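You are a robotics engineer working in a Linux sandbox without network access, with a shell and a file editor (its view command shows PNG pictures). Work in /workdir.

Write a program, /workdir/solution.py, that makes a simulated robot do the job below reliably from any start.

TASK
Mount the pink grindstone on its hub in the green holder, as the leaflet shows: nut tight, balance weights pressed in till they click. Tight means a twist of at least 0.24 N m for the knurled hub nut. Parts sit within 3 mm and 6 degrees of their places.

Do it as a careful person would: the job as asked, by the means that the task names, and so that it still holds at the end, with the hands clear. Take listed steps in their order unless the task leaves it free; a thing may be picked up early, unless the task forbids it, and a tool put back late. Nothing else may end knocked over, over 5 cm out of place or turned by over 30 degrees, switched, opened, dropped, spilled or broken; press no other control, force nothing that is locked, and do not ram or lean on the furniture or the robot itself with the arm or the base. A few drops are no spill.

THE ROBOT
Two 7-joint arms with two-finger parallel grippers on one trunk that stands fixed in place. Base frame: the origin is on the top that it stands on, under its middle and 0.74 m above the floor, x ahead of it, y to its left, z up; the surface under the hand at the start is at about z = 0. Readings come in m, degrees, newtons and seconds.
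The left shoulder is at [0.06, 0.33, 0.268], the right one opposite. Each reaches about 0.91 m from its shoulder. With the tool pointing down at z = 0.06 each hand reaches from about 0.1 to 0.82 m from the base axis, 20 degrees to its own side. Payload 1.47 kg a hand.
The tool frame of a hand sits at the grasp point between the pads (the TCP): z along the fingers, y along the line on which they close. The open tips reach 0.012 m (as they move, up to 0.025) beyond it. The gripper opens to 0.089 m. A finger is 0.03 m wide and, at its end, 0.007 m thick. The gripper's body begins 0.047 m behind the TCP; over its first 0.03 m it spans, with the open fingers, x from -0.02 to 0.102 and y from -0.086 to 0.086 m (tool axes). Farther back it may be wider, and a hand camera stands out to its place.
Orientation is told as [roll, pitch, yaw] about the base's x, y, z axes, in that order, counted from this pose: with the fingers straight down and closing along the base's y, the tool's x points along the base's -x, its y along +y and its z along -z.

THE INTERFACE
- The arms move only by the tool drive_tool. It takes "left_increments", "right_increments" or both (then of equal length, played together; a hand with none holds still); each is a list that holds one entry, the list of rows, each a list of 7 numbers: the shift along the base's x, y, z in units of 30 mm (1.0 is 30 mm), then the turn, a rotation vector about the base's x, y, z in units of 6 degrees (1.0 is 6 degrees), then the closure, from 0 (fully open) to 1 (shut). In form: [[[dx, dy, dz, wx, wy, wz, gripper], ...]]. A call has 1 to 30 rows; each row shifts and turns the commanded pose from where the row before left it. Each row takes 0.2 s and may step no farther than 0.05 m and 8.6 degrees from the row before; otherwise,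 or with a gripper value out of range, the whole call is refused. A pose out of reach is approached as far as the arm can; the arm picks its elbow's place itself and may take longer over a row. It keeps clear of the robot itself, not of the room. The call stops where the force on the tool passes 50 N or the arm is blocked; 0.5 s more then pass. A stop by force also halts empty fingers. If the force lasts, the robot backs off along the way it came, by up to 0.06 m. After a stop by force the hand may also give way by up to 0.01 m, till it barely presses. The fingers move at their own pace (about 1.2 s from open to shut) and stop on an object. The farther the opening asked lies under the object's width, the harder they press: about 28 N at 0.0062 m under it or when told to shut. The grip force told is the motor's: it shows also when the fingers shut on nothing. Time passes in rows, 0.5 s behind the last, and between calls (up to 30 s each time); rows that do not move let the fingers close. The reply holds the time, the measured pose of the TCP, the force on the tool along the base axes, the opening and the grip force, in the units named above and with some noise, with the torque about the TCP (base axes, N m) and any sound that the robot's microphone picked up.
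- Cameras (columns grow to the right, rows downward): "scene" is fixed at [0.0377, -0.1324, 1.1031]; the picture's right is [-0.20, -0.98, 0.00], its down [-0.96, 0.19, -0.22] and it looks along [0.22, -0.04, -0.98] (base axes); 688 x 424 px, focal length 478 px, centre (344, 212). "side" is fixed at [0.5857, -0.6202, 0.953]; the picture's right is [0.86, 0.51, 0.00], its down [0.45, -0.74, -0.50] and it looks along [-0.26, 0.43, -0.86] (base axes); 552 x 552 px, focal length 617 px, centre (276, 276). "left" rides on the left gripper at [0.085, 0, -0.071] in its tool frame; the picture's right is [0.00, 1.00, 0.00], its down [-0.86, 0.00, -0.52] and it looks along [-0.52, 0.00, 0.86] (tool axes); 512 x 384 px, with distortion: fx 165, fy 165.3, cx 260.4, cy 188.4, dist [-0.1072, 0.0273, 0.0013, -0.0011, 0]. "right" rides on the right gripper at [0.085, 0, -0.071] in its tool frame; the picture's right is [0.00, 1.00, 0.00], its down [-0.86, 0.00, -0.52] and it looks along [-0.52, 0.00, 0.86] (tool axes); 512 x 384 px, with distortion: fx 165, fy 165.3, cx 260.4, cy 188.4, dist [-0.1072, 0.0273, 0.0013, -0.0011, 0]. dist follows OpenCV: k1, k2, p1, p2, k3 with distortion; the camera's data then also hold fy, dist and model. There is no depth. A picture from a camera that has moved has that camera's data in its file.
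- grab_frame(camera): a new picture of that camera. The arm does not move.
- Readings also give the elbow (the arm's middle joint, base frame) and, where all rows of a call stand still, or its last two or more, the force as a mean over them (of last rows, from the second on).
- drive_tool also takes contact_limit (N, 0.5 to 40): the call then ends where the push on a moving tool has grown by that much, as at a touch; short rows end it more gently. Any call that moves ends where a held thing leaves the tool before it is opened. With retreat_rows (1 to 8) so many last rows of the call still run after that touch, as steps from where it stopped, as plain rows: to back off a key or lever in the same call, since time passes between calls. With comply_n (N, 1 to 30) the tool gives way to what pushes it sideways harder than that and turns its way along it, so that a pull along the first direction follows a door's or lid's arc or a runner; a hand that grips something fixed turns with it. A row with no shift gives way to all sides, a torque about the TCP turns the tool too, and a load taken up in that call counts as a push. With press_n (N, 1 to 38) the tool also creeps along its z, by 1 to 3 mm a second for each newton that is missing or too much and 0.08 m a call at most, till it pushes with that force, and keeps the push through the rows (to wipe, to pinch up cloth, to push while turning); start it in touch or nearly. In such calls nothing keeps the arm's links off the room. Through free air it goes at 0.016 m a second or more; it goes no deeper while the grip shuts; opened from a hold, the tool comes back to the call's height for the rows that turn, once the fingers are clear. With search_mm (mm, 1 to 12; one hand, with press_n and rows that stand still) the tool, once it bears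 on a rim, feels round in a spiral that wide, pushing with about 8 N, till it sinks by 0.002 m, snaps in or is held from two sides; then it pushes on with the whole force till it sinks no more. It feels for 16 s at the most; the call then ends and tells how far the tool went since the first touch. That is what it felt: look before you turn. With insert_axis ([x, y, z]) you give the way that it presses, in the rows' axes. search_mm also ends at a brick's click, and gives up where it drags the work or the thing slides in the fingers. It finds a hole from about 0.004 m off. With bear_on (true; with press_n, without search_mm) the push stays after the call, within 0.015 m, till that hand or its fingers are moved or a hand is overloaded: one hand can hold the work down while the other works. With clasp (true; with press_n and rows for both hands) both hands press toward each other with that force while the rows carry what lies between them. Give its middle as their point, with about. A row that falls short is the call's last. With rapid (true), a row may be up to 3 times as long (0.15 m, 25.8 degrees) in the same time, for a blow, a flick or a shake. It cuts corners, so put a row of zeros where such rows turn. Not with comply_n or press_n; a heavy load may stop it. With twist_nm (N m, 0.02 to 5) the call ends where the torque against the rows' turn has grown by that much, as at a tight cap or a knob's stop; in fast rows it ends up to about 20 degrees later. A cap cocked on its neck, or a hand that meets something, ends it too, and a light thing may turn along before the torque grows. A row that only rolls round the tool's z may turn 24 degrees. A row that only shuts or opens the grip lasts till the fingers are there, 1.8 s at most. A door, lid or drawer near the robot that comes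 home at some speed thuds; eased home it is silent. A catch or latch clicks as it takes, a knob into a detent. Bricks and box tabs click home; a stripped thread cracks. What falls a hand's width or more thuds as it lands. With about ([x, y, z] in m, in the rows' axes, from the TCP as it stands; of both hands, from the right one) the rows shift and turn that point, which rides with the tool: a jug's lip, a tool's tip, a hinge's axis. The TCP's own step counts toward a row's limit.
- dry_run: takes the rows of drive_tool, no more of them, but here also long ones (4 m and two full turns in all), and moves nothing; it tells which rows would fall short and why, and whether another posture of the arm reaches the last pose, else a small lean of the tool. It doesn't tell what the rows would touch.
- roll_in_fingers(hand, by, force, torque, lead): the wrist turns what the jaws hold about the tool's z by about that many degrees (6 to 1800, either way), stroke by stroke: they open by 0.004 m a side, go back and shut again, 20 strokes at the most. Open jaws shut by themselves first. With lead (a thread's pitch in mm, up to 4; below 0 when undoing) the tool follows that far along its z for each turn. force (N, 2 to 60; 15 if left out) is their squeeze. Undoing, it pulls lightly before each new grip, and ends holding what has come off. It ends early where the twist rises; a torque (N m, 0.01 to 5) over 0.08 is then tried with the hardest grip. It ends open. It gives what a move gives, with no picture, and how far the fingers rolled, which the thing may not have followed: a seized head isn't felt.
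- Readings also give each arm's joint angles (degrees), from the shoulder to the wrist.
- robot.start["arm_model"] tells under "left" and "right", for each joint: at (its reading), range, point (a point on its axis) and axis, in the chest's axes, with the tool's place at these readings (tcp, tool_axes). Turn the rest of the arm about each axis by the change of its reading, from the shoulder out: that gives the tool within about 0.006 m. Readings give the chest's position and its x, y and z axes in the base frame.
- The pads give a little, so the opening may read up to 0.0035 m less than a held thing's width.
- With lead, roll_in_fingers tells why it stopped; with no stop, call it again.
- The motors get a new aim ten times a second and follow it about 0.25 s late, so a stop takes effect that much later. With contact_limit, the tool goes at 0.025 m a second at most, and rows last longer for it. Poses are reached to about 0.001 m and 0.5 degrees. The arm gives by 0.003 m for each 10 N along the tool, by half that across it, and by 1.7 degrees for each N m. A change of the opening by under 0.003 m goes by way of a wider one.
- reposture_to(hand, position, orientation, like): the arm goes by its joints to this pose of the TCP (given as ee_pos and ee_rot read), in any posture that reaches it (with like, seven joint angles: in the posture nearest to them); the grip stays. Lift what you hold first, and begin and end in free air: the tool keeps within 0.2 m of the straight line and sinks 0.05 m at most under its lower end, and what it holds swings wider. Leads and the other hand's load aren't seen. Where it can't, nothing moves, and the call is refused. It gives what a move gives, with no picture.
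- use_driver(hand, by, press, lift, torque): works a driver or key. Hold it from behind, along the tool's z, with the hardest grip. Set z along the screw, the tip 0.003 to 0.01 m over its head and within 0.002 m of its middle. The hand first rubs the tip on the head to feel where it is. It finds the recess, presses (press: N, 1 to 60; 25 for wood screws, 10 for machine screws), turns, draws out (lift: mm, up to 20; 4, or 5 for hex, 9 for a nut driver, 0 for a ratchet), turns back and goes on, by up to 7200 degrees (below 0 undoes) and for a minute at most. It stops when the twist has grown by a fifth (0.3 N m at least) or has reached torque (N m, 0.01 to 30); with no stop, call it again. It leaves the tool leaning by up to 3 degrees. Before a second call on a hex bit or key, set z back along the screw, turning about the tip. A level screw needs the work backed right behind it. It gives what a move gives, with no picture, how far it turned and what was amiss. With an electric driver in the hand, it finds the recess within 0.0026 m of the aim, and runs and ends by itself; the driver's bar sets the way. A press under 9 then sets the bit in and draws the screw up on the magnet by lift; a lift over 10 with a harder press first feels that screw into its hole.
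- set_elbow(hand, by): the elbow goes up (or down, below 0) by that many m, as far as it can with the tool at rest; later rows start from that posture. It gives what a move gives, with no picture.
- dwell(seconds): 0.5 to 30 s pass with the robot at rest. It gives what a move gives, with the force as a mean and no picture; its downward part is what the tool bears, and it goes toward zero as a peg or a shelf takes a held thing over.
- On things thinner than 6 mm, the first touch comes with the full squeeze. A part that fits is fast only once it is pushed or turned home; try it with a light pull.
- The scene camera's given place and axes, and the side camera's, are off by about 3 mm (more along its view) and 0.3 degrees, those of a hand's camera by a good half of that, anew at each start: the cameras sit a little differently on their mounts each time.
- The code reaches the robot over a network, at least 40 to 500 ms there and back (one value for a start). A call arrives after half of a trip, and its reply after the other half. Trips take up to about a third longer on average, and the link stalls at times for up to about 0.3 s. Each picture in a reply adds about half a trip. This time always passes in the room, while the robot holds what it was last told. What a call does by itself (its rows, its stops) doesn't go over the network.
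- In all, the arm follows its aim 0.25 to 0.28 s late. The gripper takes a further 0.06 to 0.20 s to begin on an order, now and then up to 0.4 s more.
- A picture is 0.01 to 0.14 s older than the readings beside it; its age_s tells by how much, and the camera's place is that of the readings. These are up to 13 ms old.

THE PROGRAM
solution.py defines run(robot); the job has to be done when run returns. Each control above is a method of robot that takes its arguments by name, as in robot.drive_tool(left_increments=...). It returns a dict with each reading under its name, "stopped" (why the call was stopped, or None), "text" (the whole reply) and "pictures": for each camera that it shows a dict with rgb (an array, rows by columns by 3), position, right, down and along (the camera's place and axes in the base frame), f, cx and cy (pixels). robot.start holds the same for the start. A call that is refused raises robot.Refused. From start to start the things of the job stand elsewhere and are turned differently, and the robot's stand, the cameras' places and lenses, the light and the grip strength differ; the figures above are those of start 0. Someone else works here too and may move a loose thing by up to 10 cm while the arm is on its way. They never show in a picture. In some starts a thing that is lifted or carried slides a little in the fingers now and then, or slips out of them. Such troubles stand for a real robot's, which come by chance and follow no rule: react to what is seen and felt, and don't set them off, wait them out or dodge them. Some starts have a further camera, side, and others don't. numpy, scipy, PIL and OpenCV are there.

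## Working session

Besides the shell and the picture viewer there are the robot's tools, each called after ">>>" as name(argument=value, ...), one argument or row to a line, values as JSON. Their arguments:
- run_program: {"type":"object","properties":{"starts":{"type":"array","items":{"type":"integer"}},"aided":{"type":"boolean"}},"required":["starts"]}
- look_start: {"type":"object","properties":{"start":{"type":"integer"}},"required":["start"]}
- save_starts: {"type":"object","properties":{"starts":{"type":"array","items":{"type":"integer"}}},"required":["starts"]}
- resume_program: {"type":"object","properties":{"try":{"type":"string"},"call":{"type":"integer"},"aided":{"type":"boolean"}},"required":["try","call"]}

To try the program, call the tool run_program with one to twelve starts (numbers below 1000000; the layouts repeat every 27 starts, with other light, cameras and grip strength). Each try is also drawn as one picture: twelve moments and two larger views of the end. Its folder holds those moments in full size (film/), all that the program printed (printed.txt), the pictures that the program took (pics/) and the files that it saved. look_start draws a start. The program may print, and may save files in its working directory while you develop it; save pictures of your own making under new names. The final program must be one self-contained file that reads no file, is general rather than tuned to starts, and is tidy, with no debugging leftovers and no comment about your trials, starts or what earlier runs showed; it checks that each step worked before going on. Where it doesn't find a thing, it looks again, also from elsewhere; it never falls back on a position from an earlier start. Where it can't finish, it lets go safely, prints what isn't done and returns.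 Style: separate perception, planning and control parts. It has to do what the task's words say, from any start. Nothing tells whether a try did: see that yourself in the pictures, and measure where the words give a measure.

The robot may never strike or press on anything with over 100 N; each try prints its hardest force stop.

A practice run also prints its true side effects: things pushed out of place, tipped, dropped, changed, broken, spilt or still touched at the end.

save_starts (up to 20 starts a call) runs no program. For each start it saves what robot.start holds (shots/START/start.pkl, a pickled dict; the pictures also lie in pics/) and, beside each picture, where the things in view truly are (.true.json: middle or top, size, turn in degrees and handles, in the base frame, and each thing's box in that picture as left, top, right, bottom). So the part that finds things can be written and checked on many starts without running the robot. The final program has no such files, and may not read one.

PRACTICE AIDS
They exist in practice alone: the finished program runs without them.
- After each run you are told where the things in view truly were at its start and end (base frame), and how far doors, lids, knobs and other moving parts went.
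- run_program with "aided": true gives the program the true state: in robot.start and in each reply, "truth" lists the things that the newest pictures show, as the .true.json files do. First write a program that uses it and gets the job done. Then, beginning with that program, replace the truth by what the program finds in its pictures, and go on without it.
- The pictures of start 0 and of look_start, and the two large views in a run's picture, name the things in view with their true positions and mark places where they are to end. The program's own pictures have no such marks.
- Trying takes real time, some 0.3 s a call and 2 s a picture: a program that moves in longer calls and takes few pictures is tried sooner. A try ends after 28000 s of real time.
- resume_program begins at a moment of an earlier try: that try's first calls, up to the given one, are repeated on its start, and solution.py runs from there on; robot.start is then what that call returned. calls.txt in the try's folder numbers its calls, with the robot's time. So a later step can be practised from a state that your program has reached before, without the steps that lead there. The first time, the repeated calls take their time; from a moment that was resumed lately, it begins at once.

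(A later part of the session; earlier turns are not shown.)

```bash
cd /workdir; python3 w/sm.py 050 | cut -c1-600; grep -E '^(>>|<<|##)|FIT (check_grip|confirm|inspect)|heard' runs/050_start165/log.txt | sed -n '/inspect_nut/,$p' | grep -v 'rise' | cut -c1-170 | head -75
```

```text
162 hu:l0 | bl:l0 | set_aside we:r0 search_near st:-0.009 | bl:r0 | fl:l0 slid3 | nu:r0 | | we:r0 (snap) | we:l15 (snap) | we:r-28 (snap) |
164 hu:l0 | bl:r0 | st:-0.009 | bl:r0 | fl:r15 search_near {the flange is no longer where it was seen.} fl:r-15 | nu:l0 (thud) {the nut slipped out of the left hand.} search_near nu:l0 | | we:l0 srch (snap) | we:l0 srch (snap) | we:l-15 (snap) |
165 hu:l-15 | bl:r0 !inspect press | st:0.007 | bl:l0 | fl:l0 | nu:l15 | | we:l0 search_near {the weight is no longer where it was seen.} we:l45 srch slid8 srch REF srch search_near {the weight did not go into its hole.} we:l45 REF REF REF feel_way srch search_near !inspect_weight we:r0 srch (snap) | we:r0 srch (snap) | search_bench we:l45 srch srch srch search_near {the weight did not go into its hole.} we:l45 srch srch srch search_near {the weight did not go into its hole.} we:l45 srch srch srch search_near {the weight did not go into its hole.} we:l45 srch srch srch search_near {the weight 
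166 hu:l-15 | bl:r0 | st:-0.009 | bl:l0 | fl:r0 | nu:r15 | | we:r0 (snap) | we:r-15 (snap) | we:l-28 (snap) |
167 hu:l0 | bl:r0 | st:-0.009 | bl:r0 | fl:l-15 | nu:l0 | | we:l0 (snap) | we:l0 (snap) | we:l0 (snap) |
168 hu:l0 !inspect hu:l-2 | bl:r0 !inspect press | st:-0.009 | bl:r0 | fl:l0 | nu:l-15 {the nut slipped out of the left hand.} search_near !inspect nu:r-30 | | we:l0 (snap) | we:r0 (snap) | we:l-15 (snap) |
169 hu:l0 | bl:r0 | st:-0.009 | bl:l0 | fl:r0 | nu:l15 | | we:l0 (snap) | we:l0 (snap) | we:l0 srch (snap) |
170 hu:l0 | bl:r0 | st:-0.009 | bl:r0 | fl:r0 | nu:l15 | | we:l0 (snap) | we:r0 (snap) | we:l0 (snap) |
171 hu:l0 | bl:r0 | st:-0.009 | bl:r0 | fl:l0 | nu:r0 | | we:l0 srch (snap) | we:l0 (snap) | we:l15 (snap) |
172 hu:r15 | bl:r0 | st:-0.009 | bl:r0 | fl:l0 | nu:l0 (thud) {the nut slipped out of the left hand.} search_near REF REF feel_way nu:l-15 | | we:l0 (snap) | we:l0 (snap) | we:l15 (snap) |
173 hu:r0 | bl:l0 | st:-0.009 | bl:r0 | REF REF feel_way fl:l0 | nu:r0 | | we:l0 (snap) | we:r0 (snap) | we:r0 (snap) |
>> inspect_nut []
   FIT inspect_nut nut [330.8 -74.2  85.1] ax [-1.7 -2.2] s0.67 ERR [ 0.5  0.5 -0.9] tilt 0 yaw -3.0
<< find_holes [[[ 0.3321 -0.0531  0.0863]
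<< inspect_nut True
## Done: nut tight.
>> grasp [weight [ 184.3 -115.1    0. ] ax [0. 0.]; left [ 194. -112.  158.] yaw 15 pitch 0 c0.0; weight [10.5  0.  35.4] ax [0. 0.]]
   FIT confirm weight [ 183.3 -115.5    0. ] ax [0. 0.] s0.77 ERR [-0.7 -0.5 -0.5] tilt 0 yaw 120.0
   FIT confirm weight [ 183.8 -118.2    0. ] ax [0. 0.] s0.09 ERR [83.8  5.8  5.5] tilt 90 yaw 96.0
   FIT confirm weight [ 183.8 -118.2    0. ] ax [0. 0.] s0.09 ERR [83.8  5.8  5.5] tilt 90 yaw 96.0
>> search_near [[ 0.1833 -0.1155  0.0115]]
>> note [[weight [242.8  -5.4   0. ] ax [0. 0.]; weight [  88.2 -124.9    6. ] ax [57.1  4.7]]]
## Setback: the weight is no longer where it was seen.
>> grasp [weight [  88.2 -124.9    6. ] ax [57.1  4.7]; left [ 229. -113.  147.] yaw 5 pitch 45 c0.8; weight [ 0.4  0.  33.8] ax [-40.5   0. ]]
   FIT confirm weight [  88.4 -125.4    6. ] ax [56.9  6.3] s0.65 ERR [-0.1 -0.2  0. ] tilt 90 yaw 96.0
   FIT confirm weight [  87.8 -125.1    6. ] ax [57.   6.2] s0.63 ERR [-0.8  0.1  0. ] tilt 90 yaw 96.0
<< grasp True
   FIT check_grip weight [310.1 -84.3 122.9] ax [-0.1  0. ] s0.46 ERR [ 0.1 -0.3 -0.6] tilt 1 yaw 136.0
   FIT check_grip weight [309.4 -84.  115.3] ax [-0.1  0. ] s0.50 ERR [ 0.4 -0.  -0.2] tilt 1 yaw 136.0
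   FIT check_grip weight [310.8 -84.5 111.5] ax [-0.3  0.1] s0.46 ERR [  1.7   0.5 -16. ] tilt 0 yaw 147.0
   FIT check_grip weight [307.4 -84.1  99.5] ax [-0.2  0.2] s0.39 ERR [  1.3  -0.  -17. ] tilt 0 yaw 147.0
   FIT check_grip weight [332.  -53.4 123.2] ax [0.1 0.1] s0.45 ERR [  0.    1.6 -16.3] tilt 1 yaw -153.0
   FIT check_grip weight [332.2 -50.7 100.6] ax [0.1 0.1] s0.41 ERR [  0.3   1.3 -16.9] tilt 1 yaw -154.0
   FIT check_grip weight [248.9 144.  123.4] ax [-31. -31.] s0.31 ERR [  7.7   8.8 -12.2] tilt 51 yaw -23.0
>> release [left]
<< release weight [255.9 151.2  -1.4] ax [-31. -31.]
>> search_near [[0.2497 0.1449 0.0097]]
>> note [[weight [242.8  -4.6   0. ] ax [0. 0.]; weight [248.7 146.4   6. ] ax [-38.3 -42.6]]]
## Setback: the weight did not go into its hole.
>> grasp [weight [248.7 146.4   6. ] ax [-38.3 -42.6]; left [154.  41. 147.] yaw -132 pitch 45 c1.2; weight [ 0.4  0.  33.8] ax [-40.5   0. ]]
   FIT confirm weight [248.5 146.4   6. ] ax [-37.3 -43.5] s0.69 ERR [ 0.  -0.3  0. ] tilt 90 yaw -41.0
   FIT confirm weight [248.8 146.5   6. ] ax [-37.5 -43.3] s0.66 ERR [ 0.3 -0.2  0. ] tilt 90 yaw -41.0
<< grasp True
>> feel_way [left [288. -94. 147.] yaw 24 pitch -45 c0.2]
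<< feel_way True
   FIT check_grip weight [309.9 -84.  124.6] ax [-0.1  0.2] s0.45 ERR [-0.1  0.   0.1] tilt 1 yaw 169.0
   FIT check_grip weight [309.7 -84.9 112.4] ax [ 0.1 -0.3] s0.54 ERR [-0.3  0.  -0.1] tilt 0 yaw 169.0
>> release [left]
<< release weight [308.9 -81.3  81.7] ax [-1.3 -0.5]
>> inspect_weight []
   FIT inspect_weight weight [328.9 -52.9  79. ] ax [0. 0.] s0.12 ERR [ 85.9 -47.9  78.5] tilt 0 yaw 71.0
   FIT inspect_weight weight [309.2 -84.5  79. ] ax [0. 0.] s0.21 ERR [ 66.2 -79.5  78.5] tilt 0 yaw 71.0
   FIT inspect_weight weight [347.  -84.8  79. ] ax [0. 0.] s0.26 ERR [104.  -79.8  78.5] tilt 0 yaw 71.0
>> search_near [[ 0.3479 -0.0877  0.0905]]
>> note [[weight [242.8  -5.1   0. ] ax [0. 0.]]]
<< inspect_weight False
>> grasp [weight [ 346.1 -350.5    0. ] ax [0. 0.]; right [ 357. -351.  158.] yaw -180 pitch 0 c0.1; weight [-10.5   0.   35.4] ax [0. 0.]]
   FIT confirm weight [ 346.4 -349.8    0. ] ax [0. 0.] s0.78 ERR [ 0.4  0.2 -0.5] tilt 0 yaw 64.0
   FIT confirm weight [ 346.5 -350.1    0. ] ax [0. 0.] s0.74 ERR [ 0.5 -0.1 -0.5] tilt 0 yaw 64.0
<< grasp True
   FIT check_grip weight [332.1 -53.  123.3] ax [ 0.1 -0. ] s0.70 ERR [ 0.1  0.  -0.2] tilt 0 yaw 149.0
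   FIT check_grip weight [332.  -51.  100.3] ax [ 0.1 -0. ] s0.76 ERR [-0.   0.  -0.2] tilt 0 yaw 149.0
      > heard: snap
>> release [right]
<< release weight [330.2 -52.1  77.3] ax [-0.1  0.4]
>> inspect_weight []
   FIT inspect_weight weight [329.6 -52.9  79. ] ax [0. 0.] s0.76 ERR [-0.4  0.1 -0.5] tilt 0 yaw 147.0
   FIT inspect_weight weight [308.5 -83.1  79. ] ax [0. 0.] s0.22 ERR [-21.5 -30.1  -0.5] tilt 0 yaw 147.0
   FIT inspect_weight weight [346.6 -86.8  79. ] ax [0. 0.] s0.09 ERR [ 16.6 -33.8  -0.5] tilt 0 yaw 147.0
<< inspect_weight True
## Done: first weight in.
>> grasp [weight [242.8  -5.1   0. ] ax [0. 0.]; right [235.   2. 158.] yaw -45 pitch 0 c0.2; weight [-10.5   0.   35.4] ax [0. 0.]]
   FIT confirm weight [242.5  -4.9   0. ] ax [0. 0.] s0.80 ERR [-0.5  0.1 -0.5] tilt 0 yaw 71.0
   FIT confirm weight [242.7  -4.8   0. ] ax [0. 0.] s0.76 ERR [-0.3  0.2 -0.5] tilt 0 yaw 71.0
<< grasp True
   FIT check_grip weight [347.8 -87.8 122.9] ax [-0.1  0.1] s0.64 ERR [-0.2  0.2  0.4] tilt 0 yaw -99.0
   FIT check_grip weight [349.9 -89.3 100.5] ax [-0.1  0.1] s0.77 ERR [-0.2 -0.3 -0. ] tilt 0 yaw -99.0
      > heard: snap
>> release [right]
<< release weight [348.8 -85.9  77.9] ax [ 0.2 -0.4]
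>> inspect_weight []
   FIT inspect_weight weight [308.6 -82.5  79. ] ax [0. 0.] s0.11 ERR [-21.4 -29.5  -0.5] tilt 0 yaw 147.0
   FIT inspect_weight weight [348.8 -85.7  79. ] ax [0. 0.] s0.79 ERR [-0.2  0.3 -0.5] tilt 0 yaw -99.0
<< inspect_weight True
## Done: second weight in.
>> search_bench []
```

```bash
cd /workdir; L=runs/050_start165/log.txt; n=$(grep -n 'grasp \[weight \[  88.2' $L | cut -d: -f1); sed -n "$((n+14)),$((n+42))p" $L | cut -c1-190; echo ....; n=$(grep -n 'grasp \[weight \[248.7' $L | cut -d: -f1); sed -n "$((n+28)),$((n+60))p" $L | cut -c1-190;  echo ...; grep -E '^(>> grasp|##|>> note)|FIT check_grip|heard|contact_limit=6.*STOP' $L | sed -n '/second weight/,$p' | cut -c1-150 | head -24
```

```text
    620.0 drive l  [ 112.3 -123.2   37.4] [0.1, 45.1, 4.5] F [-0.2, 0.1, -0.1] Mz -0.02 w 0.0123 21.3  
    622.7 drive l  [ 229.3 -113.5  147.7] [0.0, 44.8, 4.6] F [0.9, -0.3, 0.2] Mz 0.0 w 0.0123 21.4  
<< grasp True
    625.7 repos l  [288.  -94.1 197.3] [-0.2, -45.1, 24.5] F [0.4, -0.7, -0.3] Mz 0.01 w 0.0123 21.3 dq2 
    626.6 repos l  [288.1 -94.3 147.1] [-0.1, -45.1, 24.5] F [0.3, -0.6, -0.5] Mz -0.02 w 0.0123 21.4 dq2 
    627.6 dwell l  [288.1 -94.3 147.5] [-0.1, -45.1, 24.5] F [-0.7, -0.2, -0.3] Mz 0.0 w 0.0123 20.3  
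   view 72 left persist/mount_weight/bring/check_grip
   FIT check_grip weight [310.1 -84.3 122.9] ax [-0.1  0. ] s0.46 ERR [ 0.1 -0.3 -0.6] tilt 1 yaw 136.0
   HELD weight moved [ 0.  0. -0.] pitch -45.0 -> -45.0 before: ERR [ 0.1 -0.3 -0.6] tilt 1 yaw 136.0
    629.0 drive l contact_limit=6 [287.7 -93.7 139.8] [-0.2, -45.1, 24.5] F [0.1, -0.7, -0.3] Mz -0.03 w 0.0123 20.7  
      > left hand out of reach, approached as far as the arm can: row 3 (row 3: the arm would meet the other arm; short by 0.004 m and 0.0 degrees)
    629.9 drive l contact_limit=6 [287.4 -94.  139.9] [-0.1, -45.1, 24.5] F [-0.3, 0.0, -0.2] Mz 0.01 w 0.0123 21.0  
      > left hand out of reach, approached as far as the arm can: row 2 (row 2: the arm would meet the other arm; short by 0.004 m and 0.0 degrees)
    630.9 drive l contact_limit=6 [287.4 -94.  140. ] [-0.1, -45.1, 24.5] F [-0.3, 0.4, -0.2] Mz 0.02 w 0.0123 21.2  
      > left hand out of reach, approached as far as the arm can: row 2 (row 2: the arm would meet the other arm; short by 0.004 m and 0.0 degrees)
    632.0 dwell l  [287.4 -94.  139.9] [-0.1, -45.1, 24.5] F [0.1, 0.5, -0.8] Mz -0.05 w 0.0123 21.0  
   view 73 left persist/mount_weight/bring/check_grip
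   FIT check_grip weight [309.4 -84.  115.3] ax [-0.1  0. ] s0.50 ERR [ 0.4 -0.  -0.2] tilt 1 yaw 136.0
   HELD weight moved [-0. -0. -0.] pitch -45.0 -> -45.0 before: ERR [ 0.4 -0.  -0.2] tilt 1 yaw 136.0
    633.9 drive l contact_limit=6 [288.1 -93.7 132.9] [-0.1, -45.1, 24.5] F [-0.4, -1.4, 0.2] Mz -0.03 w 0.0123 21.3  
      > left hand out of reach, approached as far as the arm can: row 3 (row 3: the arm would meet the other arm; short by 0.006 m and 0.0 degrees)
    634.9 drive l contact_limit=6 [288.2 -93.7 132.9] [-0.1, -45.1, 24.5] F [-0.6, -0.2, -0.2] Mz -0.01 w 0.0123 21.9  
      > left hand out of reach, approached as far as the arm can: row 2 (row 2: the arm would meet the other arm; short by 0.005 m and 0.0 degrees)
    635.9 drive l contact_limit=6 [288.2 -93.7 132.9] [-0.1, -45.1, 24.5] F [-0.4, 0.7, 0.5] Mz 0.01 w 0.0123 20.6  
      > left hand out of reach, approached as far as the arm can: row 2 (row 2: the arm would meet the other arm; short by 0.004 m and 0.0 degrees)
<< rise 0.0293
    640.6 drive l contact_limit=10 [288.9 -92.2 121.4] [-0.1, -45.1, 24.5] F [-0.7, -0.1, 0.1] Mz -0.02 w 0.0123 21.3  
<< rise 0.0178
    659.2 drive l press_n=10 search_mm=3 [286.5 -90.6 106.7] [-0.2, -45.2, 22.5] F [-2.5, -1.1, 8.2] Mz -0.01 w 0.0123 21.9  
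....
   view 84 left persist/mount_weight/bring/check_grip
   FIT check_grip weight [309.9 -84.  124.6] ax [-0.1  0.2] s0.45 ERR [-0.1  0.   0.1] tilt 1 yaw 169.0
   HELD weight moved [-0. -0.  0.] pitch -45.0 -> -45.0 before: ERR [-0.1  0.   0.1] tilt 1 yaw 169.0
    823.8 drive l contact_limit=6 [288.  -95.1 136.3] [0.3, -45.0, 24.5] F [0.1, -0.3, -0.6] Mz 0.03 w 0.0122 19.9  
      > left hand out of reach, approached as far as the arm can: row 4 (row 4: the arm would meet the robot's body; short by 0.006 m and 0.0 degrees)
    824.7 drive l contact_limit=6 [287.9 -95.1 136.2] [0.5, -45.0, 24.4] F [0.0, -0.7, -0.5] Mz 0.02 w 0.0122 19.8  
      > left hand out of reach, approached as far as the arm can: row 2 (row 2: the arm would meet the other arm; short by 0.005 m and 0.0 degrees)
    825.7 drive l contact_limit=6 [287.9 -95.1 136.2] [0.5, -45.0, 24.4] F [0.4, 0.1, -1.2] Mz -0.01 w 0.0122 19.9  
      > left hand out of reach, approached as far as the arm can: row 2 (row 2: the arm would meet the other arm; short by 0.004 m and 0.0 degrees)
    826.8 dwell l  [287.9 -95.1 136.2] [0.5, -45.0, 24.4] F [0.3, -0.2, 0.2] Mz -0.01 w 0.0114 19.9  
   view 85 left persist/mount_weight/bring/check_grip
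   FIT check_grip weight [309.7 -84.9 112.4] ax [ 0.1 -0.3] s0.54 ERR [-0.3  0.  -0.1] tilt 0 yaw 169.0
   HELD weight moved [-0. -0. -0.] pitch -45.0 -> -45.0 before: ERR [-0.3  0.  -0.1] tilt 0 yaw 169.0
    828.4 drive l contact_limit=6 [288.4 -94.4 130.3] [0.5, -45.0, 24.4] F [0.6, -0.6, 0.0] Mz -0.01 w 0.0114 19.9  
      > left hand out of reach, approached as far as the arm can: row 3 (row 3: the arm would meet the robot's body; short by 0.005 m and 0.0 degrees)
    829.4 drive l contact_limit=6 [288.3 -94.3 129.3] [0.5, -45.0, 24.4] F [-0.3, -0.5, -0.8] Mz 0.0 w 0.0114 19.5  
      > left hand out of reach, approached as far as the arm can: row 2 (row 2: the arm would meet the robot's body; short by 0.004 m and 0.0 degrees)
    830.4 drive l contact_limit=6 [288.2 -94.4 129.4] [0.5, -45.0, 24.4] F [-0.1, 0.0, 0.1] Mz -0.04 w 0.0114 20.2  
      > left hand out of reach, approached as far as the arm can: row 2 (row 2: the arm would meet the robot's body; short by 0.004 m and 0.0 degrees)
<< rise 0.0266
    835.0 drive l contact_limit=10 [289.2 -93.8 124.1] [0.5, -45.0, 24.4] F [0.3, 0.1, -1.2] Mz -0.03 w 0.0114 20.1  
<< rise 0.0213
    845.4 drive l press_n=10 search_mm=3 [286.3 -91.  104.9] [-0.1, -46.4, 23.4] F [-0.4, 0.4, 2.0] Mz 0.04 w 0.0114 19.6  STOP stopped in row 3 (left hand): it sank and bears again, or is h
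      > left hand out of reach, approached as far as the arm can: row 1, 2, 3 (row 1: the arm would meet the robot's body; short by 0.0 m and 0.0 degrees)
      > the left tool went since the first touch: [-0.0034, 0.003, -0.0162]
      > the right upper arm leant on something, up to 13 N
<< rise 0.0027
>> release [left]
    846.8 drive l  [286.4 -91.  104.9] [-0.1, -46.3, 23.5] F [0.3, 0.4, -0.5] Mz -0.01 w 0.0201 0.1  
    847.8 drive l  [286.4 -91.  104.9] [-0.1, -46.3, 23.5] F [-0.3, -0.1, 0.0] Mz -0.02 w 0.0201 0.0  
      > left hand out of reach, approached as far as the arm can: row 2 (row 2: the arm would meet the robot's body; short by 0.005 m and 0.0 degrees)
    849.4 drive l  [285.8 -91.2 152.3] [-0.2, -46.2, 23.4] F [-0.4, -0.4, 0.5] Mz -0.02 w 0.0201 0.0  
<< release weight [308.9 -81.3  81.7] ax [-1.3 -0.5]
...
## Done: second weight in.
>> note [[weight [  89.  -147.8    6. ] ax [57.  -5.7]]]
>> grasp [weight [  89.  -147.8    6. ] ax [57.  -5.7]; left [ 229. -162.  147.] yaw -6 pitch 45 c0.4; weight [ 0.4  0.  33.8] ax [-40.5   0. ]]
   FIT check_grip weight [309.6 -84.  123. ] ax [ 0.1 -0. ] s0.47 ERR [-0.4 -0.  -0.5] tilt 1 yaw 104.0
   FIT check_grip weight [308.9 -84.2 111.7] ax [ 0.1 -0. ] s0.51 ERR [-0.1 -0.2 -0.8] tilt 1 yaw 104.0
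   FIT check_grip weight [310.1 -84.5 123.3] ax [ 0.1 -0. ] s0.47 ERR [ 0.1 -0.5 -0.2] tilt 1 yaw 104.0
   FIT check_grip weight [308.7 -84.  105.5] ax [ 0.1 -0. ] s0.47 ERR [-0.3 -0.  -1. ] tilt 1 yaw 104.0
   FIT check_grip weight [309.8 -83.6 123.2] ax [-0.   0.1] s0.46 ERR [-0.2  0.4 -0.3] tilt 0 yaw 104.0
   FIT check_grip weight [309.7 -83.9 110.1] ax [-0.   0.1] s0.49 ERR [-0.3  0.1 -0.4] tilt 0 yaw 104.0
   FIT check_grip weight [230.6 143.4 122.8] ax [  0.1 -43.9] s0.50 ERR [ 0.6  0.6 -0.8] tilt 50 yaw -7.0
>> note [[weight [230.2 150.4   6. ] ax [ -1.6 -57.3]]]
## Setback: the weight did not go into its hole.
>> grasp [weight [230.2 150.4   6. ] ax [ -1.6 -57.3]; left [226.   9. 147.] yaw -92 pitch 45 c1.9; weight [ 0.4  0.  33.8] ax [-40.5   0. ]]
   FIT check_grip weight [310.1 -84.  122.9] ax [0.2 0. ] s0.47 ERR [0.1 0.  0.4] tilt 0 yaw 103.0
   FIT check_grip weight [309.1 -84.5 115.1] ax [0.2 0. ] s0.53 ERR [ 0.1 -0.5  0.6] tilt 0 yaw 103.0
   FIT check_grip weight [310.  -83.8 123.1] ax [-0.2 -0.1] s0.46 ERR [-0.   0.1  0.6] tilt 0 yaw 103.0
   FIT check_grip weight [309.  -84.8 106.4] ax [-0.1 -0. ] s0.51 ERR [ 0.   0.2 -0.1] tilt 0 yaw 103.0
   FIT check_grip weight [310.1 -84.3 123.1] ax [0.1 0.2] s0.47 ERR [ 0.1 -0.3  0.6] tilt 0 yaw 103.0
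   FIT check_grip weight [309.9 -84.4 115.3] ax [0.1 0.2] s0.53 ERR [-0.1 -0.4 -0.2] tilt 0 yaw 103.0
   FIT check_grip weight [230.  143.1 123.1] ax [  0.  -43.8] s0.48 ERR [-0.   1.3 -2.5] tilt 51 yaw -7.0
>> note [[weight [231.7 148.8   6. ] ax [  0.3 -57.3]]]
## Setback: the weight did not go into its hole.
>> grasp [weight [231.7 148.8   6. ] ax [  0.3 -57.3]; left [232.   8. 147.] yaw -90 pitch 45 c2.0; weight [ 0.4  0.  33.8] ax [-40.5   0. ]]
   FIT check_grip weight [309.7 -84.2 123.2] ax [-0.1 -0.1] s0.45 ERR [-0.3 -0.2 -0.3] tilt 1 yaw 83.0
```

```bash
cd /workdir && wc -l src/* && cat src/p8_job*
```

```text
   329 src/p1_model.py
   239 src/p2_perception.py
   199 src/p3_fit.py
   163 src/p4_find.py
   596 src/p5_planning.py
   256 src/p6_control.py
   170 src/p7_scout.py
   600 src/p8_job.py
  2552 total


ATTEMPTS = 12
NUT_TORQUES = (0.32, 0.28)
# The hands' push on the stone; one that lies on the fingers would ride up them if it were pushed harder.
CRADLE_FORCE, CLASP_FORCE = 5.0, 18.0
# How high and how slanted a seated part may look; one that is not seated stands higher than that.
SEAT_TOLERANCES = {"hub": (0.005, 6), "blotter": (0.003, 6), "stone": (0.003, 4), "flange": (0.003, 7),
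                   "nut": (0.003, 9)}


class Handler:
    """Takes up, carries and sets down parts with one hand."""

    def __init__(self, scout):
        self.scout, self.pilot, self.rig = scout, scout.pilot, scout.rig
        self.planner, self.bench = scout.planner, scout.bench

    def in_hand(self, hand):
        return self.pilot.held[hand].moved(self.rig.rotation(hand), self.rig.position(hand))

    def in_tool_axes(self, hand, part):
        return part.seen_from(self.rig.rotation(hand), self.rig.position(hand))

    def fetch(self, kind, seats):
        """Takes up a loose part of a kind so that it can go to one of the seats for its grip; gives the hand."""
        def onward(hand, held):
            return self.planner.supposing(parts).placings(hand, held, seats(held))

        parts = self.scout.loose(kind)
        hand = self.take_up(parts, grips, onward)
        if hand is None:
            part = max(parts, key=lambda part: part.fallen)
            if not self.set_aside(part, onward):
                self.nudge(part)
            raise Setback(f"the {kind} first had to be moved to where there is more room")
        return hand

    def set_aside(self, part, onward=None):
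        """Moves a loose part to a free spot on the bench, and as nearly upright as can be; tells whether it did."""
        planner = self.planner.supposing([part])
        for lean in sorted({0, 90, *part.shape.toppled}) if part.lying else (0,):
            places = planner.handy_places(part.kind, lean, onward)
            ways = partial(bench_grips, lean=lean) if part.lying else grips
            if hand := self.take_up([part], ways, partial(planner.settings, places)):
                if not self.set_down(hand, places):
                    raise Setback(f"the {hand} arm finds no way to a free spot")
                return True
        return False

    def nudge(self, part):
        """Pushes a part that no grip gets at into the open with a fingertip, and looks for it afresh."""
        way, stances = self.planner.nudgings(part)
        if not part.on_stand and (stance := self.pilot.reach_any(stances)):
            rig, hand = self.rig, stance.hand
            self.scout.expect(part, self.scout.look(hand))
            rig.set_opening(hand, 0.0)
            rig.shift(hand, -(NUDGE_RISE + 0.002) * UP, contact_limit=3)
            rig.shift(hand, way, speed=0.01, press_n=2, insert_axis=[0, 0, -1], contact_limit=12)
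            rig.move(hand, stance.position + way, speed=0.05)
            rig.set_opening(hand, part.shape.grip_width + JAW_ROOM)
        self.bench.phantoms.append(part)
        self.scout.lose(part)
        raise Setback(f"no hand could take up the {part.kind} at {part.middle.round(3)}")

    def turn_over(self, hand):
        """Lays aside a part that proves to be upside down in the hand, to be taken up the right way later."""
        self.lift(hand)
        self.pilot.held[hand] = self.pilot.held[hand].flipped()
        self.lay_aside(hand, (90, 180))

    def lay_aside(self, hand, leans):
        """Sets the held part down on the bench, with the first of the leans that the hand can give it."""
        for lean in leans:
            if self.set_down(hand, self.planner.handy_places(self.pilot.held[hand].kind, lean)):
                return

    def set_down(self, hand, places):
        """Sets the held part down at one of the places on the bench; tells whether the hand got to any.

        A weight topples easily, so it is looked for afresh.
        """
        if not self.pilot.reach_any(self.planner.settings(places, hand, self.pilot.held[hand])):
            return False
        self.check_grip(hand)
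        level = places[0][0].foot * UP
        self.rig.shift(hand, -backing(self.rig.rotation(hand), self.rise(hand, level) - 0.006), contact_limit=5)
        self.lower(hand, level, 3)
        part = self.release(hand)
        part.foot[2] = level[2]
        if part.kind == "weight":
            self.scout.lose(part)
        else:
            self.bench.parts.append(part)
            self.scout.expect(part, self.scout.look(hand))
        return True

    def take_up(self, parts, ways, onward):
        """Takes up the handiest of the parts; gives the hand, or None."""
        spoilt = []
        for _ in range(5):
            plans = [(part, *plan) for part in parts
                     if (plan := self.planner.picking(part, ways(part), onward, spoilt))]
            if not plans:
                break
            part, stance, held = min(plans, key=lambda plan: plan[1].cost - 10 * plan[0].fallen)
            self.rig.set_opening(stance.hand, held.span + JAW_ROOM)
            if self.pilot.reach(stance) and self.grasp(part, stance, held):
                return stance.hand
            spoilt.append(stance)
        return None

    def grasp(self, part, stance, held):
        """Goes down to a part, grips it and comes back up; tells whether it is in the hand."""
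        rig, hand, rotation = self.rig, stance.hand, stance.rotation
        self.scout.expect(part, self.scout.look(hand))
        if not rig.reaches({hand: (part.foot - rotation @ held.foot, rotation)}):
            return False
        aloft = backing(rotation, part.shape.height * abs(part.axis[2]) * 0.5 + 0.018)
        rig.move(hand, part.foot - rotation @ held.foot + aloft, rotation)
        views = self.scout.look(hand)
        if self.scout.confirm(part, views):
            position = part.foot - rotation @ held.foot
            rig.align(hand, position, rotation, speed=0.025, contact_limit=5)
            leeway = 0.008 if part.kind == "blotter" else 0.003
            if np.linalg.norm(rig.position(hand) - position) < leeway and self.grip(hand, part, held):
                rig.shift(hand, LIFT_OFF * UP, speed=0.02)
                rig.move(hand, stance.position, rotation)
                self.pilot.check_hold(hand)
                return True
        rig.move(hand, stance.position, rotation)
        self.scout.expect(part, views)
        return False

    def grip(self, hand, part, held):
        """Closes the fingers on a part, lightly on card; tells whether they have it."""
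        squeeze = 0.003 if part.kind == "blotter" else 0.009
        self.rig.set_opening(hand, held.span - squeeze)
        if self.rig.grip_force(hand) < 5:
            self.rig.set_opening(hand, self.rig.opening(hand) - squeeze)
        across, _, along = self.in_tool_axes(hand, part).foot
        self.pilot.held[hand] = replace(held, foot=np.array([across, held.foot[1], along]))
        if not self.pilot.holds(hand):
            self.pilot.held[hand] = None
            self.rig.set_opening(hand, held.span + JAW_ROOM)
            return False
        self.bench.parts.remove(part)
        return True

    def check_grip(self, hand):
        """Measures how the part sits between the fingers."""
        views = self.scout.look(hand)
        self.pilot.check_hold(hand)
        part, _ = fit_held(views, self.in_hand(hand), self.rig.rotation(hand)[:, 1])
        self.pilot.held[hand] = self.in_tool_axes(hand, part)

    def bring(self, hand, seats, entry):
        """Takes the held part, upright, to just over the height at which it enters a seat; gives that seat.

        A seat beside the holder's axis is approached from a little farther out, to pass the nut's edge.
        """
        options = seats(self.pilot.held[hand])
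        stance = self.pilot.reach_any(self.planner.placings(hand, self.pilot.held[hand], options))
        if not stance:
            raise Setback(f"the {hand} arm finds no way to the place of the {self.pilot.held[hand].kind}")
        seat = min((foot for foot, _ in options), key=lambda foot: level_gap(foot, self.in_hand(hand).foot))
        for offset in (0.014 * UP + (seat - self.bench.holder.origin) * [0.1, 0.1, 0], 0.004 * UP):
            self.check_grip(hand)
            position = carried(seat, entry) + offset - stance.rotation @ self.pilot.held[hand].foot
            self.rig.align(hand, position, stance.rotation, speed=0.025, contact_limit=6)
        return seat

    def rise(self, hand, seat):
        """How far the held part is over its seat."""
        return self.in_hand(hand).foot[2] - seat[2]

    def lower(self, hand, seat, force):
        """Lowers the held part till it bears on something."""
        self.pilot.check_hold(hand)
        self.rig.feel([hand], -(self.rise(hand, seat) + 0.004) * UP, force)

    def feel_in(self, hand, seat, force, search_mm=3):
        """Lowers the held part; if it bears on a rim, feels round for the way in. Tells whether it is in."""
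        def is_in():
            return self.rise(hand, seat) < 0.003 or self.rig.heard_click()

        self.lower(hand, seat, force)
        if not is_in():
            self.rig.stand(hand, 3, press_n=force, search_mm=search_mm, insert_axis=[0, 0, -1])
        return is_in()

    def turn_in(self, hand, seat):
        """Lowers the held part; if it bears on a rim, turns it there slowly till it catches.

        A harder push would tilt it between the fingers.
        """
        rig, push = self.rig, {"press_n": 3, "insert_axis": [0, 0, -1]}
        self.lower(hand, seat, 3)
        angle = self.planner.swing(rig.stance(hand), seat, 100.0, rig.opening(hand))
        if self.rise(hand, seat) > 0.004 and angle:
            turns = turn(np.outer(np.linspace(0, angle, 2 * MOST_ROWS + 1)[1:], UP))
            rig.follow({hand: (seat + turns @ (rig.position(hand) - seat), turns @ rig.rotation(hand))},
                       twist_nm=0.08, **push)
            rig.stand(hand, 10, **push)

    def lift(self, hand):
        """Takes the held part straight up to the height at which it is carried."""
        self.rig.shift(hand, (CARRY_HEIGHT - self.in_hand(hand).foot[2]) * UP, speed=0.025)

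    def release(self, hand):
        """Lets go and rises clear; gives the part as it was last held."""
        part, rig = self.in_hand(hand), self.rig
        rig.set_opening(hand, self.pilot.held[hand].span + (0.008 if part.kind == "weight" else JAW_ROOM))
        self.pilot.held[hand] = None
        self.withdraw(hand)
        return part

    def withdraw(self, hand):
        rig = self.rig
        rig.shift(hand, backing(rig.rotation(hand), 0.015), speed=0.03)
        rig.shift(hand, max(CARRY_HEIGHT + 0.03 - rig.position(hand)[2], 0.005) * UP)

    def press(self, point, yaws, opening, force):
        """Feels down with the fingertips towards a point of the stack; tells how far over it they met something."""
        stance = self.pilot.reach_any(self.planner.pressings(point, yaws, opening))
        if not stance:
            raise Trouble("no hand gets over the stack to press on it")
        rig, hand = self.rig, stance.hand
        rig.set_opening(hand, opening)
        touching, way = point + tip_depth(opening) * UP, STUD_TOP + 0.008 - point[2]
        rig.align(hand, touching + way * UP, stance.rotation, contact_limit=5)
        rig.feel([hand], -(way + 0.003 + 0.0003 * force) * UP, force)
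        rise = rig.position(hand)[2] - touching[2]
        rig.move(hand, stance.position, speed=0.05)
        return rise

    def put_down(self, hand):
        """Sets whatever is still in the hand down on what is beneath it; gives the part as it was last held."""
        if self.pilot.holds(hand):
            self.rig.feel([hand], -(self.in_hand(hand).foot[2] + 0.004) * UP, 3, speed=0.02)
        return self.release(hand)


class StoneBearer:
    """Takes the stone from its rest to the hub between both hands."""

    def __init__(self, scout):
        self.scout, self.pilot, self.rig = scout, scout.pilot, scout.rig
        self.planner, self.bench = scout.planner, scout.bench
        self.cradle, self.stone, self.source = None, None, None

    def inward(self, hand):
        return unit(self.rig.rotation(hand)[:, 2] * [1, 1, 0])

    def go_to(self, foot, gap, speed, **options):
        ways = {hand: self.cradle.pose(hand, foot, gap)[0] - self.rig.position(hand) for hand in HANDS}
        return self.rig.move_both(ways, speed, **options)

    def squeeze(self, steps):
        """Brings the hands' push on the stone's rim to what its hold needs; tells whether that was reached."""
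        wanted = CRADLE_FORCE if self.cradle.touch < 0 else CLASP_FORCE
        for _ in range(steps):
            lacks = {hand: wanted + self.rig.force(hand) @ self.inward(hand) for hand in HANDS}
            if np.mean(list(lacks.values())) < 1.5:
                return True
            self.rig.move_both({hand: min(lacks[hand] / 2200, 0.003) * self.inward(hand) for hand in HANDS}, 0.01)
        return False

    def take(self, stone, cradle):
        """Lifts the stone; tells whether it came up."""
        rig, self.cradle, aloft = self.rig, cradle, carried(stone.foot, CRADLE_HEIGHT)
        for hand in HANDS:
            rig.set_opening(hand, cradle.opening)
            stance = self.planner.stance_at(hand, *cradle.pose(hand, aloft, cradle.free_gap))
            if not self.pilot.reach(stance, other_stays=hand == HANDS[1]):
                return False
        self.scout.expect(stone, self.scout.look(*HANDS))
        if not rig.reaches({hand: cradle.pose(hand, stone.foot, 0.0) for hand in HANDS}):
            return False
        self.go_to(stone.foot + 0.045 * UP, cradle.free_gap, 0.08)
        views = self.scout.look(*HANDS)
        if self.scout.confirm(stone, views) and not self.go_to(stone.foot, cradle.free_gap, 0.02, contact_limit=6):
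            if not self.go_to(stone.foot, 0.001, 0.02, contact_limit=6) and self.squeeze(10):
                self.bench.parts.remove(stone)
                self.stone, self.source = stone, stone.foot
                self.bear(stone.foot + 0.012 * UP, 0.015)
                self.check_hold()
                self.bear(aloft, 0.05)
                return True
            self.part_hands({hand: cradle.pose(hand, stone.foot, cradle.free_gap + 0.003)[0] for hand in HANDS})
        self.raise_hands()
        self.scout.expect(stone, views)
        return False

    def bear(self, foot, speed, swung=0.0):
        """Carries the stone to a place and a share of the swing.

        The robot stops when a finger loses touch; the hold is then checked before going on.
        """
        rig = self.rig
        for _ in range(ATTEMPTS):
            swing = np.mean([wrap(self.cradle.bearings[hand] + swung * self.cradle.swing - azimuth(-self.inward(hand)))
< truncated lines 313-314 >
...position(hand)) for hand in HANDS]
            paths = rig.carrying(self.stone.foot, foot - self.stone.foot, swing * UP, speed)
            if not rig.reaches({hand: (places[-1], axes[-1]) for hand, (places, axes) in paths.items()}):
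                raise Setback("the arms cannot both reach the stone's next place")
            stopped = rig.follow(paths)
            self.stone = Part("stone", np.mean([part.moved(rig.rotation(hand), rig.position(hand)).foot
                                                for part, hand in zip(held, HANDS)], axis=0))
            if not stopped:
                return
            self.check_hold()
        raise Setback("the arms were stopped again and again while they carried the stone")

    def check_hold(self):
        """Renews the squeeze and measures how the stone lies between the hands."""
        felt = self.squeeze(3)
        guesses = [pose for sunk in (0.0, 0.004) for pose in leaning(self.stone.moved(np.eye(3), -sunk * UP), 5, 10)]
        stone, support = fit_part(self.scout.look(*HANDS), guesses, np.eye(3), 0.005, LEVEL)
        if support > 0.8 * LEAST_SUPPORT["stone"] and stone.foot[2] > self.stone.foot[2] - 0.008:
            self.stone = stone
        elif not felt:
            raise Setback("the stone is neither seen nor felt between the hands")

    def put_on(self):
        """Sets the lifted stone on the hub."""
        for height, speed in ((CRADLE_HEIGHT, 0.05), (STUD_TOP + 0.006, 0.02), (SPIGOT_TOP + 0.004, 0.02)):
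            self.check_hold()
            self.bear(self.bench.holder.origin + height * UP, speed, swung=1.0)
        self.put_down(STONE_SEAT)

    def put_back(self):
        """Sets the stone down on the hub if it is over that, or else where it came from; gives it as last held."""
        if level_gap(self.stone.foot, self.bench.holder.origin) < 0.01:
            return self.put_down(STONE_SEAT)
        if level_gap(self.stone.foot, self.source) > 0.004 and self.squeeze(4):
            with contextlib.suppress(Setback):
                self.bear(carried(self.source, CRADLE_HEIGHT), 0.03)
        return self.put_down(self.source[2])

    def put_down(self, height):
        """Lowers the stone till it bears on something, at a height at the latest; lets go and gives it as last held."""
        rig, stone, self.stone = self.rig, self.stone, None
        lowest = rig.position("left")[2] + height - 0.003 - stone.foot[2]
        apart = {hand: rig.position(hand) - (self.cradle.free_gap + 0.004) * self.inward(hand) for hand in HANDS}
        for _ in range(ATTEMPTS):
            stopped = rig.feel(HANDS, (lowest - rig.position("left")[2]) * UP, 8)
            if LOST_TOUCH not in (stopped or "") or rig.position("left")[2] < lowest + 0.006 or not self.squeeze(3):
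                break
        self.part_hands(apart)
        self.raise_hands()
        return stone

    def part_hands(self, goals):
        """A move ends where the fingers lose touch, so it is repeated."""
        for _ in range(4):
            ways = {hand: (goals[hand] - self.rig.position(hand)) * [1, 1, 0] for hand in HANDS}
            if max(map(np.linalg.norm, ways.values())) > 0.002:
                self.rig.move_both(ways, 0.01)

    def raise_hands(self):
        self.rig.move_both({hand: max(CRADLE_HEIGHT - self.rig.position(hand)[2], 0.005) * UP for hand in HANDS}, 0.06)


class Job:
    """The steps of the leaflet, each with a check of whether it worked."""

    def __init__(self, scout):
        self.scout, self.pilot, self.rig = scout, scout.pilot, scout.rig
        self.planner, self.bench = scout.planner, scout.bench
        self.handler, self.bearer = Handler(scout), StoneBearer(scout)
        self.failed_cradles, self.empty_holes, self.nut_is_tight = [], [], False

    def steps(self):
        """For each of STEP_NAMES, what is done and what tells whether it worked."""
        def blotter(seat):
            return partial(self.mount_blotter, seat), partial(self.inspect_ring, "blotter", seat)

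        return [(self.mount_hub, partial(self.inspect, "hub", HUB_SEAT)),
                blotter(LOWER_BLOTTER_SEAT),
                (self.mount_stone, partial(self.inspect_ring, "stone", STONE_SEAT)),
                blotter(UPPER_BLOTTER_SEAT),
                (self.mount_flange, partial(self.inspect_ring, "flange", FLANGE_SEAT)),
                (self.start_nut, partial(self.inspect, "nut", NUT_START)),
                (self.tighten_nut, self.inspect_nut),
                *[(self.mount_weight, self.inspect_weight)] * COUNTS["weight"]]

    def persist(self, act, check):
        """Repeats a step till its check is passed. A part that fell over the holder may be in its place."""
        for _ in range(ATTEMPTS):
            try:
                act()
            except Setback as setback:
                print(f"Setback: {setback}.")
                part = self.empty_hands()
                if part is None:
                    continue
                if level_gap(part.foot, self.bench.holder.origin) > 0.03:
                    self.scout.lose(part)
                    continue
            if check():
                return
        raise Trouble(f"{ATTEMPTS} attempts have failed")

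    def empty_hands(self):
        """Sets down what is held; gives the part as it was last held, or None."""
        for hand in HANDS:
            if self.pilot.held[hand]:
                return self.handler.put_down(hand)
        return self.bearer.put_back() if self.bearer.stone else None

    def stand_clear(self):
        self.empty_hands()
        for hand in HANDS:
            self.pilot.make_way(hand, spheres(self.bench.holder.origin + STUD_TOP * UP, 0.12))

    def on_axis(self, height):
        return lambda _: [(self.bench.holder.origin + height * UP, yaw) for yaw in YAWS]

    def in_holes(self, held):
        """The fingers stay on the weight's outer side."""
        flip = 180 * (held.middle[0] < 0)
        return [(hole, azimuth(hole - self.bench.holder.origin) + flip) for hole in self.empty_holes]

    def inspect(self, kind, seat):
        """Whether a part that was just let go sits at its height on the holder's axis."""
        origin, (most_rise, most_lean) = self.bench.holder.origin, SEAT_TOLERANCES[kind]
        part, support = fit_stacked(self.scout.circle_stack(2), kind, origin, spaced(seat, seat + 0.027, 0.003))
        if support < 0.8 * SURE_SUPPORT[kind]:
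            self.scout.lose(part)
            return False
        if level_gap(part.foot, origin) < 0.003 and -0.006 < part.foot[2] - seat < most_rise and part.lean < most_lean:
            part = Part(kind, origin + seat * UP, mounted=True)
        self.bench.parts.append(part)
        return part.mounted

    def inspect_ring(self, kind, seat):
        """As inspect, but a part that has caught on the spigot is first pushed down."""
        origin = self.bench.holder.origin
        if self.inspect(kind, seat):
            return True
        for part in self.bench.loose(kind):
            if level_gap(part.middle, origin) < 0.008:
                yaws = YAWS[np.abs(wrap(YAWS + 90 - azimuth(part.axis), 180)) < (40 if part.lean > 5 else 91)]
                self.handler.press(origin + (seat + part.shape.height) * UP, yaws, SHAPES["hub"].grip_width + 0.009,
                                   5 if kind == "blotter" else 10)
                self.bench.parts.remove(part)
                return self.inspect(kind, seat)
        return False

    def mount_hub(self):
        """The square foot is hidden under the hub, so its way into the socket is found by turning."""
        handler, seats = self.handler, self.on_axis(HUB_SEAT)
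        if (hub := self.scout.loose("hub")[0]).lying and not handler.set_aside(hub):
            handler.nudge(hub)
        hand = handler.fetch("hub", seats)
        handler.turn_in(hand, handler.bring(hand, seats, COLLAR_TOP))
        handler.release(hand)

    def mount_blotter(self, height):
        handler, seats = self.handler, self.on_axis(height)
        hand = handler.fetch("blotter", seats)
        handler.lower(hand, handler.bring(hand, seats, SPIGOT_TOP), 5)
        handler.release(hand)

    def clear_round_holder(self):
        """Moves away the loose parts that the mounted stone would make hard to get at."""
        if any(map(self.bench.misses, COUNTS)):
            self.scout.search_near(self.bench.holder.origin)
        for part in self.bench.loose():
            if part.kind != "stone" and not part.on_stand and level_gap(part.middle, self.bench.holder.origin) < 0.16:
                effort = self.planner.later_effort(part, grips(part))
                if effort > 3.5 and not self.handler.set_aside(part) and effort == np.inf:
                    self.handler.nudge(part)

    def mount_stone(self):
        self.clear_round_holder()
        stone = self.scout.loose("stone")[0]
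        cradle = self.planner.cradling(stone, self.failed_cradles)
        if cradle is None:
            nearest = sorted(self.bench.loose(), key=lambda part: level_gap(part.middle, stone.middle))[1:3]
            if not any(level_gap(part.middle, stone.middle) < 0.2 and self.handler.set_aside(part) for part in nearest):
                self.scout.lose(stone)
            raise Setback("there was no room for both hands beside the stone")
        if not self.bearer.take(stone, cradle):
            self.failed_cradles.append(cradle)
            raise Setback("the hands got no hold of the stone")
        self.bearer.put_on()

    def mount_flange(self):
        """A flange that has fallen may have landed with its holes down."""
        handler, seats = self.handler, self.on_axis(FLANGE_SEAT)
        hand = handler.fetch("flange", seats)
        seat = handler.bring(hand, seats, SPIGOT_TOP)
        if "flange" in self.pilot.slipped_kinds and find_holes(self.scout.look(hand), handler.in_hand(hand))[1] < 0.07:
            handler.turn_over(hand)
            raise Setback("the flange showed no holes on top")
        handler.feel_in(hand, seat, 6)
        handler.release(hand)

    def start_nut(self):
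        """Only the nut's foot takes the thread; a nut that slides over it is laid aside to be turned over."""
        handler, seats = self.handler, self.on_axis(NUT_START)
        hand = handler.fetch("nut", seats)
        seat = handler.bring(hand, seats, STUD_TOP)
        handler.feel_in(hand, seat, 5)
        if handler.rise(hand, seat) < -0.002:
            handler.lower(hand, seat - 0.004 * UP, 5)
        if handler.rise(hand, seat) < -0.0055:
            handler.turn_over(hand)
            raise Setback("the nut slid over the thread")
        handler.release(hand)

    def tighten_nut(self):
        """Rolls the nut down; the lesser torque is for fingers that slip before the greater one."""
        rig, nut = self.rig, self.bench.stack("nut")[0]
        held, _ = next(grips(nut))
        stance = self.pilot.reach_any([
            replace(stance, cost=stance.cost + abs(stance.joints[6]) / 200)
            for hand in HANDS for stance in self.planner.placings(hand, held, self.on_axis(NUT_SEAT)(held))])
        if not stance:
            raise Trouble("no hand gets over the nut")
        hand = stance.hand
        rig.set_opening(hand, nut.shape.grip_width + JAW_ROOM)
        rig.align(hand, nut.foot - stance.rotation @ held.foot, stance.rotation, speed=0.025, contact_limit=5)
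        self.nut_is_tight = any(rig.screw(hand, torque) for torque in NUT_TORQUES)
        nut.foot[2] = max((rig.position(hand) + rig.rotation(hand) @ held.foot)[2], NUT_SEAT)
        self.handler.withdraw(hand)

    def inspect_nut(self):
        """Whether the tight nut bears on the flange; the flange's holes are found in the same views."""
        views, nut = self.scout.circle_stack(3), self.bench.stack("nut")[0]
        seen, _ = fit_stacked(views, "nut", self.bench.holder.origin, spaced(NUT_SEAT, STUD_TOP, 0.003))
        nut.foot[2] = max(seen.foot[2], NUT_SEAT)
        holes, clearness = find_holes(views, self.bench.stack("flange")[0])
        self.empty_holes = list(holes * [1, 1, 0] + WEIGHT_SEAT * UP)
        return self.nut_is_tight and nut.foot[2] < NUT_SEAT + 0.0025 and clearness > 0.1

    def mount_weight(self):
        """A weight that does not go in may be held aslant or upside down; it is laid down to be taken up afresh."""
        handler = self.handler
        self.rig.sounds.clear()
        hand = handler.fetch("weight", self.in_holes)
        for search_mm in (3, 4, 5):
            seat = handler.bring(hand, self.in_holes, NUT_SEAT)
            if handler.feel_in(hand, seat, 10, search_mm):
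                handler.release(hand)
                return
            handler.lift(hand)
        handler.lay_aside(hand, (50, 0))
        raise Setback("the weight did not go into its hole")

    def inspect_weight(self):
        """Whether a further weight stands in a hole and has clicked; it is pressed home if it has not yet."""
        views = self.scout.circle_stack(2)
        weights = [Part("weight", hole, mounted=True) for hole in self.empty_holes]
        supports = [fit_resting(views, [weight], 0.002)[1] for weight in weights]
        weight = weights[int(np.argmax(supports))]
        if not self.rig.heard_click() and not (max(supports) > LEAST_SUPPORT["weight"] and self.press_home(weight)):
            self.scout.lose(weight)
            return False
        if any("pop" in sound for sound in self.rig.sounds):
            for earlier in self.bench.stack("weight"):
                self.press_home(earlier)
        self.bench.parts.append(weight)
        del self.empty_holes[weights.index(weight)]
        return True

    def press_home(self, weight):
        """Presses on a weight with shut fingertips that miss the nut; tells whether it clicked or is that deep."""
        outward = azimuth(weight.foot - self.bench.holder.origin)
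        point = weight.foot + weight.shape.height * UP + 0.011 * heading(outward)
        for force in (14, 24):
            rise = self.handler.press(point, outward + np.array([0.0, 180.0]), 0.0, force)
            if self.rig.heard_click():
                return True
        return abs(rise) < 0.002


STEP_NAMES = ("hub into the holder", "first blotter on", "stone on", "second blotter on", "outer flange on",
              "nut on the stud", "nut tight", "first weight in", "second weight in", "third weight in")


def run(robot):
    job, done = None, 0
    try:
        rig = Rig(robot)
        bench, views = find_bench(rig)
        job = Job(Scout(Pilot(rig, Planner(rig.chains, bench))))
        job.scout.survey(views)
        for act, check in job.steps():
            job.persist(act, check)
            print(f"Done: {STEP_NAMES[done]}.")
            done += 1
    except (Trouble, robot.Refused) as trouble:
        print(f"Stopped: {trouble}. Not done: {', '.join(STEP_NAMES[done:])}.")
    finally:
        if job:
            job.stand_clear()
```

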